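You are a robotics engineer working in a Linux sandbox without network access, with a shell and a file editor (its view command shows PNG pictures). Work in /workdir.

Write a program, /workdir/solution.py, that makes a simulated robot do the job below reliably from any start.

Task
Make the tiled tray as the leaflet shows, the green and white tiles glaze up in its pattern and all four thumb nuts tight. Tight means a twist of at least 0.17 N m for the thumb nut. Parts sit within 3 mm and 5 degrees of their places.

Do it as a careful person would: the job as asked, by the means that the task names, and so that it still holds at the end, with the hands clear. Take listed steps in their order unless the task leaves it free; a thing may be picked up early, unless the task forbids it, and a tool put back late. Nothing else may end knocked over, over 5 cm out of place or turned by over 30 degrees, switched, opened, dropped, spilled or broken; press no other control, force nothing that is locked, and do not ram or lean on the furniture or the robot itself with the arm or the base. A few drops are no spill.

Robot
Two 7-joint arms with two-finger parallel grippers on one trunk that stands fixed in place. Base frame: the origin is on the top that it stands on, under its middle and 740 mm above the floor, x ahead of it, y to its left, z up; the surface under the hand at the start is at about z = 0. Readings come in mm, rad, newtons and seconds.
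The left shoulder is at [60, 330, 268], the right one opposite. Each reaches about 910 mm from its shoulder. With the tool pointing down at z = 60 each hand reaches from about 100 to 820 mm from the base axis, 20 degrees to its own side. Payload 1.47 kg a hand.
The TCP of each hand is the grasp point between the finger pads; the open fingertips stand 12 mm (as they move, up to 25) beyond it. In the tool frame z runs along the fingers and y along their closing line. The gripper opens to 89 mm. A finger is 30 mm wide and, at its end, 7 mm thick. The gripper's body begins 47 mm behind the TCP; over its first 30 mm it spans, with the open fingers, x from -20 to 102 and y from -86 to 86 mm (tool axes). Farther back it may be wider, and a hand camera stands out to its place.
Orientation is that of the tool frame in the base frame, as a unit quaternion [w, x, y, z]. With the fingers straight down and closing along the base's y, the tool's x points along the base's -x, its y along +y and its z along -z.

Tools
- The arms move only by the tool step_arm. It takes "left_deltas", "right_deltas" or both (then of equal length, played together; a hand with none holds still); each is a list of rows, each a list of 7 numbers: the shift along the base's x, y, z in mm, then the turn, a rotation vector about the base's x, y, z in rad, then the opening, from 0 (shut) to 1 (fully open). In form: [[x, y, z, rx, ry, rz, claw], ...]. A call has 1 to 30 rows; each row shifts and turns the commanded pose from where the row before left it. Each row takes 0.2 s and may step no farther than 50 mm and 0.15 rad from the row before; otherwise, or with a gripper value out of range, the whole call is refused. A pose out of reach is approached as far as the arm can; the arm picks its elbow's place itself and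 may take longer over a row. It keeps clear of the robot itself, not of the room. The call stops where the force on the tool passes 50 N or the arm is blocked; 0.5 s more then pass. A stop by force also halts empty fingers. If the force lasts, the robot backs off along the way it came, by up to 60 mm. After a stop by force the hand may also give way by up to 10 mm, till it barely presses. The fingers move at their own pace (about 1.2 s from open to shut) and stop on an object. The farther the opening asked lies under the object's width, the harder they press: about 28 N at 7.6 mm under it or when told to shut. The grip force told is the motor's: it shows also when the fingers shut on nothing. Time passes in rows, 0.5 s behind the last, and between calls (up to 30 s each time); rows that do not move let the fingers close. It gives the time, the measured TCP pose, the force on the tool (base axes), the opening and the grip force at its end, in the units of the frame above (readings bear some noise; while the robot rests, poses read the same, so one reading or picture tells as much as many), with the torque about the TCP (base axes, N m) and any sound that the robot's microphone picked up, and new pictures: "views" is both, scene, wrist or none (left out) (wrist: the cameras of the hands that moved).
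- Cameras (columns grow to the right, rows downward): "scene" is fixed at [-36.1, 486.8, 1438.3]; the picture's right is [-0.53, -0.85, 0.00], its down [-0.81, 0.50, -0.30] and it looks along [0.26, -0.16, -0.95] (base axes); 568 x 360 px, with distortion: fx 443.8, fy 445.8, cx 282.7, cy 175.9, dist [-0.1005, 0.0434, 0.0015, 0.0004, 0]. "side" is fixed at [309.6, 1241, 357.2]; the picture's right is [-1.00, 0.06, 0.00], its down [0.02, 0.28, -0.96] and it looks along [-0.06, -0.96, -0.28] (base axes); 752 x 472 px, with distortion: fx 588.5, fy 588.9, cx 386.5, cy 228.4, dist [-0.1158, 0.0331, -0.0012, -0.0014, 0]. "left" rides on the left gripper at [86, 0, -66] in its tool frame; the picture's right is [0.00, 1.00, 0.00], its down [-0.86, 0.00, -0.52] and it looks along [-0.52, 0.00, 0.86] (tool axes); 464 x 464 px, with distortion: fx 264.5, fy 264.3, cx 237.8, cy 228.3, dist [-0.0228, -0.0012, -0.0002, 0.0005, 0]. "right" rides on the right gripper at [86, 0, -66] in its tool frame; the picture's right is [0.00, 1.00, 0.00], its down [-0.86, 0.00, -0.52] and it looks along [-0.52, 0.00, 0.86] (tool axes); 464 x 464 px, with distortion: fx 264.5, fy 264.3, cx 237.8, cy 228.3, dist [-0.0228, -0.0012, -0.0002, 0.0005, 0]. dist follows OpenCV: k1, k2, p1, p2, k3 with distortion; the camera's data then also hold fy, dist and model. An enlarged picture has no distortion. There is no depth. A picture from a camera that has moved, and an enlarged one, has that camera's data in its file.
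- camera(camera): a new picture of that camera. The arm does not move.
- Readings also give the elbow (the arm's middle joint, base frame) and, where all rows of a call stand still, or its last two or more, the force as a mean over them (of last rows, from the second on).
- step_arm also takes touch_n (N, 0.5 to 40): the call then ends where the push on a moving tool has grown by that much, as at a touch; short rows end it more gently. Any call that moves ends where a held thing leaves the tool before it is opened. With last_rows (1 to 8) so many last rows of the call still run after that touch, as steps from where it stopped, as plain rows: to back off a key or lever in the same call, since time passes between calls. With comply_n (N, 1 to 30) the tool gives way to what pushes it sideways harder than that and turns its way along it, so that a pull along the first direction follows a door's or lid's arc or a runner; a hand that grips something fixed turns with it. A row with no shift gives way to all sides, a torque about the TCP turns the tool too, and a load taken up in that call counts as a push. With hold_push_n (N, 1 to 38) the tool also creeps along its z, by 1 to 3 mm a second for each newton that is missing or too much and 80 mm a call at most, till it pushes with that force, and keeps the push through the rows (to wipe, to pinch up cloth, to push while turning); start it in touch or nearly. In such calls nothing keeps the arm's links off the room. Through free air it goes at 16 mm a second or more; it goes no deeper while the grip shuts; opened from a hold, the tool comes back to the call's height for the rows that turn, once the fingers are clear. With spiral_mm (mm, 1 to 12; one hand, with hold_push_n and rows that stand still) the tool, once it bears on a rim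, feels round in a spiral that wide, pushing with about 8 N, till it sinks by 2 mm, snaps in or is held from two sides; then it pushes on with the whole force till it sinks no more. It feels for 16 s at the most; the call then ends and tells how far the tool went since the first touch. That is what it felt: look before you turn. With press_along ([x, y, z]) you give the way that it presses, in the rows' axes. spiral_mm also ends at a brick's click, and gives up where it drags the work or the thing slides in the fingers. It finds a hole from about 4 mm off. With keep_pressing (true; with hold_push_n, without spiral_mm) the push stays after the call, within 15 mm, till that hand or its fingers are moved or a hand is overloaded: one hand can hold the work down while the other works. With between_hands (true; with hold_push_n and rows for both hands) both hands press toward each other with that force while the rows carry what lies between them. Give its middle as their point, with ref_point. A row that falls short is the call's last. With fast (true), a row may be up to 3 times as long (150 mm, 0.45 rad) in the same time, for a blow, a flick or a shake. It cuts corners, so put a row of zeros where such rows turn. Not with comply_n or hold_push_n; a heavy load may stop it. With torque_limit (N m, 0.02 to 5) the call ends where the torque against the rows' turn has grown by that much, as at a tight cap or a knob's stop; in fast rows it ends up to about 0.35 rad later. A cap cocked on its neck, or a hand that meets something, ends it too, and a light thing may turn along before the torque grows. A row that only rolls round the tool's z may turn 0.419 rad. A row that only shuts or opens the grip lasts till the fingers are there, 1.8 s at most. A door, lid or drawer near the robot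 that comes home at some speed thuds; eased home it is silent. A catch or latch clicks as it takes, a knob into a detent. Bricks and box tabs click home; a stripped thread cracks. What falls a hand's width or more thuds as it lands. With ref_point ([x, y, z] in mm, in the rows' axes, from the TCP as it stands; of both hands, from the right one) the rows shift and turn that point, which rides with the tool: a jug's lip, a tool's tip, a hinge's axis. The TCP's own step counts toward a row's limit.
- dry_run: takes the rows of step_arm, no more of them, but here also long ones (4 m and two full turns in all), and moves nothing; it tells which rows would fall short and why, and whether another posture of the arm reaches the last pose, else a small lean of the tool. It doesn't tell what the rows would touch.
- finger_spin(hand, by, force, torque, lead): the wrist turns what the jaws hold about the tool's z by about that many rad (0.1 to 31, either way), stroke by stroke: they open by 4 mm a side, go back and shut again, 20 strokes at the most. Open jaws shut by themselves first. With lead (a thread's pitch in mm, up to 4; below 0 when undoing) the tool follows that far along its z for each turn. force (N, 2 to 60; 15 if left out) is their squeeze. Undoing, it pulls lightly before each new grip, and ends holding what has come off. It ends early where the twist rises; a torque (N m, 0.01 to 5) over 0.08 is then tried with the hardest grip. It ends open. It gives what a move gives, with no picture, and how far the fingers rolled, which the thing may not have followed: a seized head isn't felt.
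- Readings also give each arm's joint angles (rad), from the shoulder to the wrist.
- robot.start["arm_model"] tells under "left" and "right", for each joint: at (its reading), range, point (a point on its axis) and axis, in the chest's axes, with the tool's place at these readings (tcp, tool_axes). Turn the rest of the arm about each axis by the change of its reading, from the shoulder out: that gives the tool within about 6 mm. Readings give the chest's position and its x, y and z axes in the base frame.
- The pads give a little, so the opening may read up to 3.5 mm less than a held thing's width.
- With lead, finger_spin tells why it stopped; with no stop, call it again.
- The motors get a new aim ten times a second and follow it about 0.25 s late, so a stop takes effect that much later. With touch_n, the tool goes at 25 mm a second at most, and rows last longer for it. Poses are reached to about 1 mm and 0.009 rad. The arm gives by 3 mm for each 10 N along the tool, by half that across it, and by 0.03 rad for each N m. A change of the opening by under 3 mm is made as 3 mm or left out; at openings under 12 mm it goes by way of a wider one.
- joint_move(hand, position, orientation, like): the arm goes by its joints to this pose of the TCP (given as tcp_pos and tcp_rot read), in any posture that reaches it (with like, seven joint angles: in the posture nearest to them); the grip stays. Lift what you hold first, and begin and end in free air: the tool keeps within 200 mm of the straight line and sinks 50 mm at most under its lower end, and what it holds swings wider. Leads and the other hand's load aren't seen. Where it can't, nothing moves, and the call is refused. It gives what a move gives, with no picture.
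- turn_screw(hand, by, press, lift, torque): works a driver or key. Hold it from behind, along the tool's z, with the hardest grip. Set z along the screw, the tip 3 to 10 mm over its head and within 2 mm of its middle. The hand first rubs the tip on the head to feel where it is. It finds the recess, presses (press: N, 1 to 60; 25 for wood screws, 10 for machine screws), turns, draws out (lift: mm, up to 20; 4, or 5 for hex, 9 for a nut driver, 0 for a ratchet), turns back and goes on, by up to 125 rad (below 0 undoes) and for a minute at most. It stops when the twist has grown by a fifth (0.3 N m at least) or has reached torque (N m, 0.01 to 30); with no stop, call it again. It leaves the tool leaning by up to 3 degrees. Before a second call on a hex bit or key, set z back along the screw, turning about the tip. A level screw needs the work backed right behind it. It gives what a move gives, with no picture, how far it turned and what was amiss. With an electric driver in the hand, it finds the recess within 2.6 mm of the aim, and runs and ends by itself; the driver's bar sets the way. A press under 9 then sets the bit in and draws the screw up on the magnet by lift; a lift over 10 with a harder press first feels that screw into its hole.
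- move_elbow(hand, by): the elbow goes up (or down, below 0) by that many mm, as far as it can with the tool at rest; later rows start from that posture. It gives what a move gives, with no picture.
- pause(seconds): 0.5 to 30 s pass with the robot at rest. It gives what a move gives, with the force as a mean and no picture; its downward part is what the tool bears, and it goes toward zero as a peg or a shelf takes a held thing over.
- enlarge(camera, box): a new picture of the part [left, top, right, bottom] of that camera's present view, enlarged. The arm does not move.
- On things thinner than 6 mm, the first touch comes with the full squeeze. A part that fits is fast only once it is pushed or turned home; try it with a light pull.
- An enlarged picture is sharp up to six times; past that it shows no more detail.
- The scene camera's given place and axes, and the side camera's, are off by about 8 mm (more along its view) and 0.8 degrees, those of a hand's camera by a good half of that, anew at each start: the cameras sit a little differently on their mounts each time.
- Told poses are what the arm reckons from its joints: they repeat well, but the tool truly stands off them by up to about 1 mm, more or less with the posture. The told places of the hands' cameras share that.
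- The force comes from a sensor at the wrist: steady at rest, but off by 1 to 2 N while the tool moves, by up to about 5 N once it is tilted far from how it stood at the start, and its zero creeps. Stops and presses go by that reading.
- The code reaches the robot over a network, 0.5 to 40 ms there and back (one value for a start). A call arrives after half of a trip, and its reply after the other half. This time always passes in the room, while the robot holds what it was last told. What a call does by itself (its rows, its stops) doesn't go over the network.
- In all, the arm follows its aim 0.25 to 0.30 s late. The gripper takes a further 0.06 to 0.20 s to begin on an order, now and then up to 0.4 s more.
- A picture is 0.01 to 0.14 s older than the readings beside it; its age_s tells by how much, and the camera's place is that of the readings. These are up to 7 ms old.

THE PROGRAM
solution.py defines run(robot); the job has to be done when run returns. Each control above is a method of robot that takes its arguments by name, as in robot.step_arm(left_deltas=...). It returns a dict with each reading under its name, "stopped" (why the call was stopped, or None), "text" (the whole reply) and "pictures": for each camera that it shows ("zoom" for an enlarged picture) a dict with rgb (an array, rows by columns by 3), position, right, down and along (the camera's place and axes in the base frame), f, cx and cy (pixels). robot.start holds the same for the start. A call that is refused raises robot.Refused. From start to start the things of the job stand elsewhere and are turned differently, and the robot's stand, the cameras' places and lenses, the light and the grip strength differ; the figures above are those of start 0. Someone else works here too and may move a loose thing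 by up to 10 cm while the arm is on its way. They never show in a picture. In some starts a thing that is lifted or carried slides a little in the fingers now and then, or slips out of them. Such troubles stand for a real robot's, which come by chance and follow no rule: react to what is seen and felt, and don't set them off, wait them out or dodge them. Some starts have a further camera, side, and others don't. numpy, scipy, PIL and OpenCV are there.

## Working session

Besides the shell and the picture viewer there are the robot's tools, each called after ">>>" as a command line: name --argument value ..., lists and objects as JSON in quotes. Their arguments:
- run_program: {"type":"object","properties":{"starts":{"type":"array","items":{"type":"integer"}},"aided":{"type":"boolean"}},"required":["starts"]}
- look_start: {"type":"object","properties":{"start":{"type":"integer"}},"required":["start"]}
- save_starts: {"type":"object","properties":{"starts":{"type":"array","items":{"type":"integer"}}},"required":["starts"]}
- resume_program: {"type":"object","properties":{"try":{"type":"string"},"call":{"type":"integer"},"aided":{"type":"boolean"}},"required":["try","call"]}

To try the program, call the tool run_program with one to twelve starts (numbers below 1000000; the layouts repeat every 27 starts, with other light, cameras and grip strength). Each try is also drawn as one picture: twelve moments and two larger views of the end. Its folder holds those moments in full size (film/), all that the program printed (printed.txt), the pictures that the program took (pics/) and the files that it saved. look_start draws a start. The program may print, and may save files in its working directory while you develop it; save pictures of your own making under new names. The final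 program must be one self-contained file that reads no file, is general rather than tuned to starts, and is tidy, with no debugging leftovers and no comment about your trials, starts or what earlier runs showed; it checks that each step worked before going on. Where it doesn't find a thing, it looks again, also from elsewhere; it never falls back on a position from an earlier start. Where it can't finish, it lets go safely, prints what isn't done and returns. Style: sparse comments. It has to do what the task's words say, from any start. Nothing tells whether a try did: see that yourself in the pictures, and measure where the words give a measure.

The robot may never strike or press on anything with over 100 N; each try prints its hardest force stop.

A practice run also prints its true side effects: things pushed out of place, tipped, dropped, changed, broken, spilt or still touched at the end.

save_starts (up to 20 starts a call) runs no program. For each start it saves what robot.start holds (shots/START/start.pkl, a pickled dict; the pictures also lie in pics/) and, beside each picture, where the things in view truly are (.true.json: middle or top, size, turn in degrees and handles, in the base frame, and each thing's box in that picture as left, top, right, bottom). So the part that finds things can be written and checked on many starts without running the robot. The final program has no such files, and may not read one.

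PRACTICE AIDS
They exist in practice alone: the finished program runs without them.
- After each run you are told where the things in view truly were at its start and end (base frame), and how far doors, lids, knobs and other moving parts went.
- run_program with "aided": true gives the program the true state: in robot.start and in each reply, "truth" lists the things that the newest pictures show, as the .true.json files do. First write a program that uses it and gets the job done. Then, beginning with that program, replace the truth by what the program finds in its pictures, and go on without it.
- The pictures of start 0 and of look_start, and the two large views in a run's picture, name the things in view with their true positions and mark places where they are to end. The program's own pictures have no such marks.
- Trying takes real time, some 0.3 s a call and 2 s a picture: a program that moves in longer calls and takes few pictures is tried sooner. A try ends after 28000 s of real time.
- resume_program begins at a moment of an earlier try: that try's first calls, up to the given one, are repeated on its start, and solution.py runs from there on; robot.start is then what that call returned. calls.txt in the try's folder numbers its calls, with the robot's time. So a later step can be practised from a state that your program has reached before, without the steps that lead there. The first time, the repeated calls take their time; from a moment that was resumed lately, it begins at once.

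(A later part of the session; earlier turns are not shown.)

>>> run_program --starts '[130,141,171,137,138,140,142,145,151,149]' --aided true

```text
start 130: the program ran to its end; ended at 2369 s after 1297 calls; force stops 0; side effects: none; picture: runs/032_start130/film.png
truly, at the start (base frame, mm): tray board middle [334.0, -53.0, 19.0], turned -68.0 degrees; long rail middle [178.0, -403.0, 10.0], turned 83.0 degrees; short rail middle [121.0, -151.0, 10.0], turned -100.0 degrees; long rail middle [239.0, -372.0, 10.0], turned -85.0 degrees; short rail middle [412.0, -413.0, 10.0], turned 4.0 degrees; white tile middle [406.0, 238.0, 17.0], turned -12.0 degrees; white tile middle [230.0, 308.0, 17.0], turned 3.0 degrees; green tile middle [238.0, 144.0, 17.0], turned 3.0 degrees; green tile middle [234.0, 226.0, 17.0], turned 3.0 degrees; green tile middle [389.0, 158.0, 17.0], turned -12.0 degrees; green tile middle [424.0, 318.0, 17.0], turned -12.0 degrees; thumb nut middle [402.0, -240.0, 8.0], turned 58.0 degrees; thumb nut middle [302.0, -282.0, 8.0], turned 120.0 degrees; thumb nut middle [359.0, -495.0, 8.0], turned 72.0 degrees; thumb nut middle [525.0, -490.0, 8.0], turned -13.0 degrees; leaflet middle [600.0, -85.0, 133.0], turned -94.0 degrees
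truly, at the end (base frame, mm): tray board middle [272.0, -53.0, 19.0], turned -90.0 degrees; long rail middle [186.0, -55.0, 20.0], turned 91.0 degrees; short rail middle [273.0, -164.0, 20.0], turned -179.0 degrees; long rail middle [358.0, -52.0, 20.0], turned -89.0 degrees; short rail middle [270.0, 57.0, 20.0], turned 1.0 degrees; white tile middle [298.0, -78.0, 15.0], turned 2.0 degrees; white tile middle [246.0, -29.0, 15.0], turned -178.0 degrees; green tile middle [322.0, -1.0, 15.0], turned 91.0 degrees; green tile middle [246.0, 22.0, 15.0], turned 2.0 degrees; green tile middle [222.0, -106.0, 15.0], turned 91.0 degrees; green tile middle [300.0, -129.0, 15.0], turned 2.0 degrees; thumb nut middle [185.0, 57.0, 44.0], turned -13.0 degrees; thumb nut middle [359.0, -164.0, 43.0], turned 137.0 degrees; thumb nut middle [357.0, 58.0, 43.0], turned -129.0 degrees; thumb nut middle [187.0, -165.0, 43.0], turned 5.0 degrees; leaflet middle [600.0, -85.0, 133.0], turned -94.0 degrees
sim 2369 real 2478 cpu 239 placed 14 tight 4 64:X | 87:long rail slipped out of fingers | 134:part slipped out of fingers | 204:X | 273:X | 297:part slipped out of fingers | 343:fingers missed white tile | 392:X | 483:X | 557:X | 582:green tile slipped out of fingers | 661:X | 742:X | 814:right hand did not get to its aim | 857:X | 893:part sl

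start 141: the program ran to its end; ended at 1976 s after 1143 calls; force stops 0; side effects: none; picture: runs/032_start141/film.png
truly, at the start (base frame, mm): tray board middle [317.0, 9.0, 19.0], turned 179.0 degrees; long rail middle [224.0, -337.0, 10.0], turned -91.0 degrees; short rail middle [47.0, -173.0, 10.0], turned 154.0 degrees; long rail middle [296.0, -314.0, 10.0], turned -83.0 degrees; short rail middle [543.0, -378.0, 10.0], turned 132.0 degrees; white tile middle [402.0, 290.0, 17.0], turned -4.0 degrees; white tile middle [252.0, 360.0, 17.0], turned -26.0 degrees; green tile middle [179.0, 213.0, 17.0], turned -26.0 degrees; green tile middle [216.0, 286.0, 17.0], turned -26.0 degrees; green tile middle [396.0, 208.0, 17.0], turned -4.0 degrees; green tile middle [408.0, 371.0, 17.0], turned -4.0 degrees; thumb nut middle [286.0, -153.0, 8.0], turned 83.0 degrees; thumb nut middle [459.0, -191.0, 8.0], turned 171.0 degrees; thumb nut middle [431.0, -293.0, 8.0], turned -87.0 degrees; thumb nut middle [473.0, -80.0, 8.0], turned -72.0 degrees; tile rest middle [402.0, 290.0, 6.0], turned -94.0 degrees
truly, at the end (base frame, mm): tray board middle [319.0, 9.0, 19.0], turned 180.0 degrees; long rail middle [319.0, -77.0, 20.0], turned 0.0 degrees; short rail middle [430.0, 8.0, 20.0], turned -90.0 degrees; long rail middle [319.0, 95.0, 20.0], turned -1.0 degrees; short rail middle [208.0, 9.0, 20.0], turned -90.0 degrees; white tile middle [345.0, 35.0, 15.0], turned 90.0 degrees; white tile middle [293.0, -16.0, 15.0], turned -90.0 degrees; green tile middle [267.0, 61.0, 15.0], turned -180.0 degrees; green tile middle [242.0, -17.0, 15.0], turned -90.0 degrees; green tile middle [369.0, -42.0, 15.0], turned -1.0 degrees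; green tile middle [394.0, 34.0, 15.0], turned -90.0 degrees; thumb nut middle [430.0, 94.0, 43.0], turned 76.0 degrees; thumb nut middle [208.0, 96.0, 43.0], turned 55.0 degrees; thumb nut middle [207.0, -76.0, 43.0], turned -164.0 degrees; thumb nut middle [429.0, -78.0, 43.0], turned -109.0 degrees; tile rest middle [402.0, 290.0, 6.0], turned -94.0 degrees
sim 1976 real 2089 cpu 165 placed 14 tight 4 66:X | 161:X | 229:X | 292:X | 361:X | 427:X | 508:X | 562:X | 626:X | 766:short rail is no longer where it was | 797:short rail is no longer where it was | 850:X | 873:part slipped out of fingers | 894:part slipped out of fingers | 942:X | 1028:X | 1104:X

start 171: the program ran to its end; ended at 1234 s after 740 calls; force stops 1, the hardest at 71 N; side effects: none; picture: runs/032_start171/film.png
truly, at the start (base frame, mm): tray board middle [458.0, -159.0, 19.0], turned -1.0 degrees; long rail middle [743.0, -115.0, 10.0], turned -1.0 degrees; short rail middle [684.0, -244.0, 10.0], turned -146.0 degrees; long rail middle [778.0, -55.0, 10.0], turned 169.0 degrees; short rail middle [845.0, 33.0, 10.0], turned -172.0 degrees; white tile middle [284.0, 61.0, 17.0], turned 112.0 degrees; white tile middle [54.0, -153.0, 17.0], turned 108.0 degrees; green tile middle [210.0, -103.0, 17.0], turned 108.0 degrees; green tile middle [132.0, -128.0, 17.0], turned 108.0 degrees; green tile middle [360.0, 92.0, 17.0], turned 112.0 degrees; green tile middle [208.0, 29.0, 17.0], turned 112.0 degrees; thumb nut middle [582.0, 5.0, 8.0], turned 33.0 degrees; thumb nut middle [478.0, 29.0, 8.0], turned -30.0 degrees; thumb nut middle [822.0, 186.0, 8.0], turned -11.0 degrees; thumb nut middle [746.0, 158.0, 8.0], turned 131.0 degrees; leaflet middle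 [421.0, 314.0, 133.0], turned -12.0 degrees
truly, at the end (base frame, mm): tray board middle [459.0, -158.0, 19.0], turned -1.0 degrees; long rail middle [461.0, -71.0, 20.0], turned 179.0 degrees; short rail middle [259.0, -291.0, 9.0], turned -64.0 degrees; long rail middle [459.0, -243.0, 20.0], turned -1.0 degrees; short rail middle [845.0, 33.0, 10.0], turned -172.0 degrees; white tile middle [485.0, -132.0, 15.0], turned -91.0 degrees; white tile middle [433.0, -182.0, 15.0], turned 89.0 degrees; green tile middle [408.0, -105.0, 15.0], turned 0.0 degrees; green tile middle [383.0, -182.0, 15.0], turned 89.0 degrees; green tile middle [535.0, -133.0, 15.0], turned -91.0 degrees; green tile middle [511.0, -208.0, 15.0], turned 180.0 degrees; thumb nut middle [582.0, 5.0, 8.0], turned 33.0 degrees; thumb nut middle [478.0, 29.0, 8.0], turned -30.0 degrees; thumb nut middle [822.0, 186.0, 8.0], turned -11.0 degrees; thumb nut middle [746.0, 158.0, 8.0], turned 131.0 degrees; tile rest middle [131.0, -128.0, 6.0], turned 17.0 degrees
The tray is not finished: the left hand did not get to its aim. Still to be fitted: short rail, short rail, thumb nut, thumb nut, thumb nut, thumb nut.
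The hands may not be clear: the left hand did not get to its aim.
sim 1234 real 1256 cpu 77 placed 8 tight 0 34:right hand did not get to its aim | 52:left hand did not get to its aim | 122:X | 184:X | 249:X | 295:X | 369:X | 434:X | 515:X | 576:X | 634:X | 726:left hand did not get to its aim

start 137: the program ran to its end; ended at 3063 s after 1697 calls; force stops 0; side effects: none; picture: runs/032_start137/film.png
truly, at the start (base frame, mm): tray board middle [334.0, 306.0, 19.0], turned -139.0 degrees; long rail middle [246.0, -1.0, 10.0], turned -72.0 degrees; short rail middle [338.0, -6.0, 10.0], turned -89.0 degrees; long rail middle [71.0, 136.0, 10.0], turned -91.0 degrees; short rail middle [392.0, 9.0, 10.0], turned -91.0 degrees; white tile middle [408.0, 599.0, 17.0], turned 9.0 degrees; white tile middle [162.0, 682.0, 17.0], turned 37.0 degrees; green tile middle [260.0, 551.0, 17.0], turned 37.0 degrees; green tile middle [211.0, 616.0, 17.0], turned 37.0 degrees; green tile middle [421.0, 518.0, 17.0], turned 9.0 degrees; green tile middle [394.0, 680.0, 17.0], turned 9.0 degrees; thumb nut middle [417.0, -118.0, 8.0], turned 60.0 degrees; thumb nut middle [486.0, 83.0, 8.0], turned 53.0 degrees; thumb nut middle [531.0, 103.0, 8.0], turned 113.0 degrees; thumb nut middle [627.0, 82.0, 8.0], turned -94.0 degrees; tile rest middle [211.0, 616.0, 6.0], turned -53.0 degrees
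truly, at the end (base frame, mm): tray board middle [337.0, 245.0, 19.0], turned -117.0 degrees; long rail middle [261.0, 284.0, 20.0], turned 63.0 degrees; short rail middle [388.0, 344.0, 20.0], turned 153.0 degrees; long rail middle [413.0, 206.0, 20.0], turned 63.0 degrees; short rail middle [287.0, 146.0, 20.0], turned -27.0 degrees; white tile middle [347.0, 211.0, 15.0], turned 153.0 degrees; white tile middle [326.0, 280.0, 15.0], turned 153.0 degrees; green tile middle [349.0, 326.0, 15.0], turned -27.0 degrees; green tile middle [326.0, 166.0, 15.0], turned -27.0 degrees; green tile middle [269.0, 223.0, 15.0], turned -117.0 degrees; green tile middle [406.0, 268.0, 15.0], turned 63.0 degrees; thumb nut middle [363.0, 107.0, 43.0], turned -102.0 degrees; thumb nut middle [464.0, 305.0, 43.0], turned 142.0 degrees; thumb nut middle [310.0, 383.0, 43.0], turned 84.0 degrees; thumb nut middle [210.0, 185.0, 43.0], turned 131.0 degrees; leaflet middle [645.0, 365.0, 133.0], turned -91.0 degrees
sim 3063 real 3086 cpu 288 placed 14 tight 4 71:X | 138:X | 184:X | 232:X | 303:X | 369:X | 469:X | 519:X | 601:X | 678:X | 835:short rail could not be taken in a way that suits its place | 988:short rail could not be taken in a way that suits its place | 1142:short rail could not be taken in a way that suits its place | 1295:short rail could

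start 138: the program ran to its end; ended at 1687 s after 973 calls; force stops 0; side effects: none; picture: runs/032_start138/film.png
truly, at the start (base frame, mm): tray board middle [363.0, 329.0, 19.0], turned -174.0 degrees; long rail middle [89.0, 123.0, 10.0], turned -84.0 degrees; short rail middle [197.0, 67.0, 10.0], turned -94.0 degrees; long rail middle [249.0, 12.0, 10.0], turned -95.0 degrees; short rail middle [356.0, 78.0, 10.0], turned -87.0 degrees; white tile middle [456.0, 616.0, 17.0], turned 5.0 degrees; white tile middle [161.0, 586.0, 17.0], turned -13.0 degrees; green tile middle [124.0, 426.0, 17.0], turned -13.0 degrees; green tile middle [142.0, 506.0, 17.0], turned -13.0 degrees; green tile middle [463.0, 534.0, 17.0], turned 5.0 degrees; green tile middle [448.0, 697.0, 17.0], turned 5.0 degrees; thumb nut middle [147.0, 234.0, 8.0], turned 89.0 degrees; thumb nut middle [424.0, 139.0, 8.0], turned 166.0 degrees; thumb nut middle [557.0, -44.0, 8.0], turned 38.0 degrees; thumb nut middle [448.0, 6.0, 8.0], turned -76.0 degrees; leaflet middle [623.0, 277.0, 133.0], turned -91.0 degrees
truly, at the end (base frame, mm): tray board middle [308.0, 123.0, 19.0], turned 141.0 degrees; long rail middle [363.0, 190.0, 20.0], turned -39.0 degrees; short rail middle [221.0, 193.0, 20.0], turned -129.0 degrees; long rail middle [253.0, 56.0, 20.0], turned -39.0 degrees; short rail middle [394.0, 53.0, 20.0], turned 51.0 degrees; white tile middle [344.0, 127.0, 15.0], turned 51.0 degrees; white tile middle [272.0, 120.0, 15.0], turned -130.0 degrees; green tile middle [383.0, 95.0, 15.0], turned -129.0 degrees; green tile middle [233.0, 152.0, 15.0], turned 51.0 degrees; green tile middle [300.0, 195.0, 15.0], turned 141.0 degrees; green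 tile middle [315.0, 52.0, 15.0], turned -39.0 degrees; thumb nut middle [276.0, 260.0, 43.0], turned -171.0 degrees; thumb nut middle [167.0, 126.0, 44.0], turned -157.0 degrees; thumb nut middle [340.0, -14.0, 43.0], turned -170.0 degrees; thumb nut middle [448.0, 120.0, 43.0], turned -173.0 degrees; cactus middle [645.0, -250.0, 81.0], turned 40.0 degrees
sim 1687 real 1856 cpu 198 placed 14 tight 4 72:X | 127:X | 191:X | 231:X | 295:X | 374:X | 447:X | 526:X | 590:X | 649:fingers missed short rail | 731:X | 803:X | 833:X | 889:X

start 140: the program ran to its end; ended at 1740 s after 920 calls; force stops 2, the hardest at 77 N; side effects: tt board is still touched; picture: runs/032_start140/film.png
truly, at the start (base frame, mm): tray board middle [253.0, 343.0, 19.0], turned 10.0 degrees; long rail middle [85.0, 187.0, 10.0], turned -178.0 degrees; short rail middle [192.0, -101.0, 10.0], turned 78.0 degrees; long rail middle [437.0, -157.0, 10.0], turned -100.0 degrees; short rail middle [99.0, 39.0, 10.0], turned 93.0 degrees; white tile middle [339.0, 619.0, 17.0], turned -12.0 degrees; white tile middle [33.0, 666.0, 17.0], turned 27.0 degrees; green tile middle [108.0, 520.0, 17.0], turned 27.0 degrees; green tile middle [70.0, 593.0, 17.0], turned 27.0 degrees; green tile middle [321.0, 539.0, 17.0], turned -12.0 degrees; green tile middle [356.0, 699.0, 17.0], turned -12.0 degrees; thumb nut middle [396.0, 121.0, 8.0], turned 111.0 degrees; thumb nut middle [364.0, -122.0, 8.0], turned 116.0 degrees; thumb nut middle [221.0, 121.0, 8.0], turned -148.0 degrees; thumb nut middle [282.0, 41.0, 8.0], turned -162.0 degrees; leaflet middle [563.0, 243.0, 133.0], turned -88.0 degrees
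truly, at the end (base frame, mm): tray board middle [259.0, 296.0, 18.0], turned 11.0 degrees; long rail middle [274.0, 210.0, 20.0], turned 11.0 degrees; short rail middle [192.0, -101.0, 10.0], turned 78.0 degrees; long rail middle [242.0, 380.0, 20.0], turned -169.0 degrees; short rail middle [99.0, 39.0, 10.0], turned 93.0 degrees; white tile middle [279.0, 326.0, 14.0], turned 100.0 degrees; white tile middle [441.0, -20.0, 5.0], turned -110.0 degrees; green tile middle [108.0, 520.0, 17.0], turned 27.0 degrees; green tile middle [70.0, 593.0, 17.0], turned 27.0 degrees; green tile middle [315.0, 543.0, 17.0], turned -4.0 degrees; green tile middle [355.0, 736.0, 13.0], turned 44.0 degrees; thumb nut middle [391.0, 122.0, 8.0], turned 123.0 degrees; thumb nut middle [364.0, -122.0, 8.0], turned 116.0 degrees; thumb nut middle [221.0, 121.0, 8.0], turned -148.0 degrees; thumb nut middle [282.0, 41.0, 8.0], turned -162.0 degrees; tile rest middle [70.0, 593.0, 6.0], turned -63.0 degrees
The tray is not finished: the board was not found. Still to be fitted: long rail, long rail, white tile, green tile, green tile, green tile, green tile, short rail, short rail, thumb nut, thumb nut, thumb nut, thumb nut.
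sim 1740 real 2868 cpu 211 placed 1 tight 0 67:X | 123:X | 202:X | 250:X | 327:left hand met something on its way down | 405:left hand met something on its way down | 528:tray is not where it was last seen | 570:a long rail is not in its place | 631:a long rail is not in its place | 676:board was not found | 710:board was not found | 749:boar

start 142: the program ran to its end; ended at 1820 s after 1040 calls; force stops 0; side effects: none; picture: runs/032_start142/film.png
truly, at the start (base frame, mm): tray board middle [314.0, 264.0, 19.0], turned -180.0 degrees; long rail middle [233.0, -62.0, 10.0], turned -86.0 degrees; short rail middle [367.0, -251.0, 10.0], turned 97.0 degrees; long rail middle [444.0, 56.0, 10.0], turned -4.0 degrees; short rail middle [532.0, -97.0, 10.0], turned -1.0 degrees; white tile middle [449.0, 517.0, 17.0], turned -9.0 degrees; white tile middle [253.0, 594.0, 17.0], turned -14.0 degrees; green tile middle [214.0, 435.0, 17.0], turned -14.0 degrees; green tile middle [233.0, 514.0, 17.0], turned -14.0 degrees; green tile middle [436.0, 436.0, 17.0], turned -9.0 degrees; green tile middle [463.0, 598.0, 17.0], turned -9.0 degrees; thumb nut middle [467.0, -15.0, 8.0], turned 9.0 degrees; thumb nut middle [116.0, 2.0, 8.0], turned 102.0 degrees; thumb nut middle [221.0, 134.0, 8.0], turned 127.0 degrees; thumb nut middle [316.0, 109.0, 8.0], turned 70.0 degrees; tile rest middle [449.0, 517.0, 6.0], turned -99.0 degrees
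truly, at the end (base frame, mm): tray board middle [345.0, 111.0, 19.0], turned -180.0 degrees; long rail middle [346.0, 24.0, 20.0], turned -180.0 degrees; short rail middle [457.0, 112.0, 20.0], turned -90.0 degrees; long rail middle [345.0, 198.0, 20.0], turned -180.0 degrees; short rail middle [233.0, 110.0, 20.0], turned -90.0 degrees; white tile middle [320.0, 86.0, 15.0], turned 91.0 degrees; white tile middle [371.0, 136.0, 15.0], turned 90.0 degrees; green tile middle [422.0, 137.0, 15.0], turned -91.0 degrees; green tile middle [269.0, 85.0, 15.0], turned 91.0 degrees; green tile middle [397.0, 60.0, 15.0], turned 0.0 degrees; green tile middle [294.0, 162.0, 15.0], turned 0.0 degrees; thumb nut middle [455.0, 198.0, 44.0], turned 74.0 degrees; thumb nut middle [233.0, 197.0, 43.0], turned 165.0 degrees; thumb nut middle [456.0, 26.0, 44.0], turned -45.0 degrees; thumb nut middle [234.0, 25.0, 44.0], turned 107.0 degrees; leaflet middle [681.0, 164.0, 133.0], turned -91.0 degrees
sim 1820 real 1905 cpu 175 placed 14 tight 4 50:part slipped out of fingers | 109:X | 141:X | 205:X | 259:X | 330:part slipped out of fingers | 384:X | 464:X | 517:X | 593:X | 695:X | 718:part slipped out of fingers | 771:left hand did not get to its aim | 854:X | 895:X | 925:X | 953:X

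start 145: the program ran to its end; ended at 2434 s after 1346 calls; force stops 0; side effects: none; picture: runs/032_start145/film.png
truly, at the start (base frame, mm): tray board middle [275.0, 250.0, 19.0], turned -90.0 degrees; long rail middle [197.0, -60.0, 10.0], turned -89.0 degrees; short rail middle [449.0, -66.0, 10.0], turned 116.0 degrees; long rail middle [277.0, -100.0, 10.0], turned -97.0 degrees; short rail middle [78.0, 21.0, 10.0], turned 95.0 degrees; white tile middle [376.0, 537.0, 17.0], turned 21.0 degrees; white tile middle [166.0, 602.0, 17.0], turned -13.0 degrees; green tile middle [130.0, 442.0, 17.0], turned -13.0 degrees; green tile middle [148.0, 522.0, 17.0], turned -13.0 degrees; green tile middle [406.0, 461.0, 17.0], turned 21.0 degrees; green tile middle [346.0, 613.0, 17.0], turned 21.0 degrees; thumb nut middle [123.0, 257.0, 8.0], turned 96.0 degrees; thumb nut middle [412.0, 218.0, 8.0], turned -8.0 degrees; thumb nut middle [426.0, 147.0, 8.0], turned -9.0 degrees; thumb nut middle [372.0, 88.0, 8.0], turned -84.0 degrees; tile rest middle [148.0, 522.0, 6.0], turned -103.0 degrees
truly, at the end (base frame, mm): tray board middle [310.0, 159.0, 19.0], turned -113.0 degrees; long rail middle [389.0, 125.0, 20.0], turned -113.0 degrees; short rail middle [354.0, 262.0, 20.0], turned -23.0 degrees; long rail middle [231.0, 194.0, 20.0], turned -113.0 degrees; short rail middle [266.0, 57.0, 20.0], turned 157.0 degrees; white tile middle [297.0, 193.0, 15.0], turned -24.0 degrees; white tile middle [323.0, 125.0, 15.0], turned -23.0 degrees; green tile middle [317.0, 239.0, 15.0], turned -23.0 degrees; green tile middle [378.0, 186.0, 15.0], turned 67.0 degrees; green tile middle [243.0, 133.0, 15.0], turned -114.0 degrees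; green tile middle [304.0, 79.0, 15.0], turned -24.0 degrees; thumb nut middle [433.0, 228.0, 43.0], turned 115.0 degrees; thumb nut middle [188.0, 91.0, 43.0], turned -142.0 degrees; thumb nut middle [346.0, 24.0, 43.0], turned 141.0 degrees; thumb nut middle [274.0, 295.0, 43.0], turned -124.0 degrees; cactus middle [595.0, -300.0, 81.0], turned 40.0 degrees
sim 2434 real 2538 cpu 256 placed 14 tight 4 76:X | 129:X | 229:X | 278:X | 300:fingers found no room beside white tile | 320:fingers found no room beside white tile | 339:neither hand can take white tile | 404:X | 424:part slipped out of fingers | 498:X | 570:X | 642:X | 719:X | 791:part slipped out of fingers | 871:X | 917:part slipped out o

start 151: the program ran to its end; ended at 2120 s after 1225 calls; force stops 0; side effects: none; picture: runs/032_start151/film.png
truly, at the start (base frame, mm): tray board middle [226.0, 143.0, 19.0], turned 176.0 degrees; long rail middle [75.0, -145.0, 10.0], turned 40.0 degrees; short rail middle [556.0, -267.0, 10.0], turned -58.0 degrees; long rail middle [263.0, -218.0, 10.0], turned -86.0 degrees; short rail middle [393.0, -231.0, 10.0], turned -93.0 degrees; white tile middle [478.0, 342.0, 17.0], turned 1.0 degrees; white tile middle [284.0, 513.0, 17.0], turned -22.0 degrees; green tile middle [222.0, 361.0, 17.0], turned -22.0 degrees; green tile middle [253.0, 437.0, 17.0], turned -22.0 degrees; green tile middle [480.0, 260.0, 17.0], turned 1.0 degrees; green tile middle [476.0, 424.0, 17.0], turned 1.0 degrees; thumb nut middle [141.0, 1.0, 8.0], turned 21.0 degrees; thumb nut middle [344.0, -204.0, 8.0], turned 76.0 degrees; thumb nut middle [320.0, -66.0, 8.0], turned -163.0 degrees; thumb nut middle [371.0, 4.0, 8.0], turned 146.0 degrees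; tile rest middle [478.0, 342.0, 6.0], turned -89.0 degrees
truly, at the end (base frame, mm): tray board middle [284.0, 50.0, 19.0], turned 176.0 degrees; long rail middle [279.0, -37.0, 20.0], turned 176.0 degrees; short rail middle [173.0, 57.0, 20.0], turned -94.0 degrees; long rail middle [290.0, 136.0, 20.0], turned 176.0 degrees; short rail middle [396.0, 41.0, 20.0], turned 86.0 degrees; white tile middle [258.0, 27.0, 15.0], turned 86.0 degrees; white tile middle [312.0, 74.0, 15.0], turned 86.0 degrees; green tile middle [206.0, 30.0, 15.0], turned 86.0 degrees; green tile middle [363.0, 68.0, 15.0], turned -94.0 degrees; green tile middle [332.0, -5.0, 15.0], turned -4.0 degrees; green tile middle [237.0, 105.0, 15.0], turned -4.0 degrees; thumb nut middle [401.0, 127.0, 43.0], turned -163.0 degrees; thumb nut middle [180.0, 144.0, 43.0], turned -94.0 degrees; thumb nut middle [389.0, -44.0, 43.0], turned 106.0 degrees; thumb nut middle [167.0, -28.0, 44.0], turned -170.0 degrees; succulent middle [645.0, 660.0, 53.0], turned -44.0 degrees
sim 2120 real 2309 cpu 231 placed 14 tight 4 69:X | 118:X | 139:part slipped out of fingers | 222:X | 262:fingers found no room beside white tile | 314:X | 364:X | 386:part slipped out of fingers | 499:X | 608:X | 629:fingers found no room beside green tile | 648:neither hand can take green tile | 716:X | 796:X | 854:X | 875:part slipped out o

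start 149: the program ran to its end; ended at 2071 s after 1232 calls; force stops 0; side effects: none; picture: runs/032_start149/film.png
truly, at the start (base frame, mm): tray board middle [378.0, 315.0, 19.0], turned -98.0 degrees; long rail middle [409.0, -172.0, 10.0], turned 169.0 degrees; short rail middle [176.0, -119.0, 10.0], turned -71.0 degrees; long rail middle [197.0, 168.0, 10.0], turned -99.0 degrees; short rail middle [355.0, -10.0, 10.0], turned -96.0 degrees; white tile middle [449.0, 625.0, 17.0], turned -10.0 degrees; white tile middle [171.0, 578.0, 17.0], turned -2.0 degrees; green tile middle [165.0, 414.0, 17.0], turned -2.0 degrees; green tile middle [168.0, 496.0, 17.0], turned -2.0 degrees; green tile middle [435.0, 544.0, 17.0], turned -10.0 degrees; green tile middle [463.0, 706.0, 17.0], turned -10.0 degrees; thumb nut middle [300.0, -62.0, 8.0], turned -54.0 degrees; thumb nut middle [425.0, 117.0, 8.0], turned 3.0 degrees; thumb nut middle [566.0, 166.0, 8.0], turned -29.0 degrees; thumb nut middle [429.0, -109.0, 8.0], turned 61.0 degrees; tile rest middle [168.0, 496.0, 6.0], turned -92.0 degrees
truly, at the end (base frame, mm): tray board middle [379.0, 316.0, 19.0], turned -98.0 degrees; long rail middle [464.0, 304.0, 20.0], turned 82.0 degrees; short rail middle [394.0, 426.0, 20.0], turned -8.0 degrees; long rail middle [293.0, 328.0, 20.0], turned -98.0 degrees; short rail middle [364.0, 205.0, 20.0], turned -8.0 degrees; white tile middle [357.0, 344.0, 15.0], turned -8.0 degrees; white tile middle [400.0, 287.0, 15.0], turned -7.0 degrees; green tile middle [395.0, 236.0, 15.0], turned -8.0 degrees; green tile middle [364.0, 395.0, 15.0], turned -7.0 degrees; green tile middle [437.0, 359.0, 15.0], turned -97.0 degrees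; green tile middle [322.0, 272.0, 15.0], turned -97.0 degrees; thumb nut middle [308.0, 437.0, 43.0], turned -12.0 degrees; thumb nut middle [278.0, 217.0, 43.0], turned -142.0 degrees; thumb nut middle [479.0, 414.0, 43.0], turned 147.0 degrees; thumb nut middle [449.0, 194.0, 43.0], turned -49.0 degrees; leaflet middle [643.0, 424.0, 133.0], turned -83.0 degrees
sim 2071 real 2156 cpu 177 placed 14 tight 4 74:X | 129:fingers missed long rail | 161:part slipped out of fingers | 203:part slipped out of fingers | 228:part slipped out of fingers | 251:fingers missed long rail | 331:X | 398:X | 447:X | 507:X | 529:part slipped out of fingers | 582:X | 647:X | 710:X | 736:X | 798:X | 867:X | 942:X | 1086:no
```

```bash
cd /workdir; ls; ls runs | tail -40; wc -l src/*; diff -r src keep/src_032 && echo same; cat dev/build.sh
```

```text
__pycache__
dev
keep
pics
runs
shots
solution.py
src
start0
027_start131
027_start134
028_start110
028_start115
028_start118
028_start120
028_start121
028_start122
028_start123
028_start124
028_start126
028_start127
028_start133
028_start144
029_start126
030_start121
031_start128
031_start129
031_start130
031_start132
031_start135
031_start141
031_start148
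031_start171
032_start130
032_start137
032_start138
032_start140
032_start141
032_start142
032_start145
032_start149
032_start151
032_start171
f_start0
f_start13
f_start3
f_start4
f_start5
f_start9
  567 src/a_vision.py
  210 src/b_arm.py
  238 src/c_bench.py
  284 src/d_rig.py
  605 src/e_job.py
 1904 total
same
#!/bin/bash
cd /workdir; cat src/[a-z]_*.py > dev/sol.py; python3 -m py_compile dev/sol.py || exit 1
if [ "$1" = final ]; then cp dev/sol.py solution.py; else cat dev/sol.py dev/wrap.py "$@" > solution.py; fi; python3 -m py_compile solution.py
```

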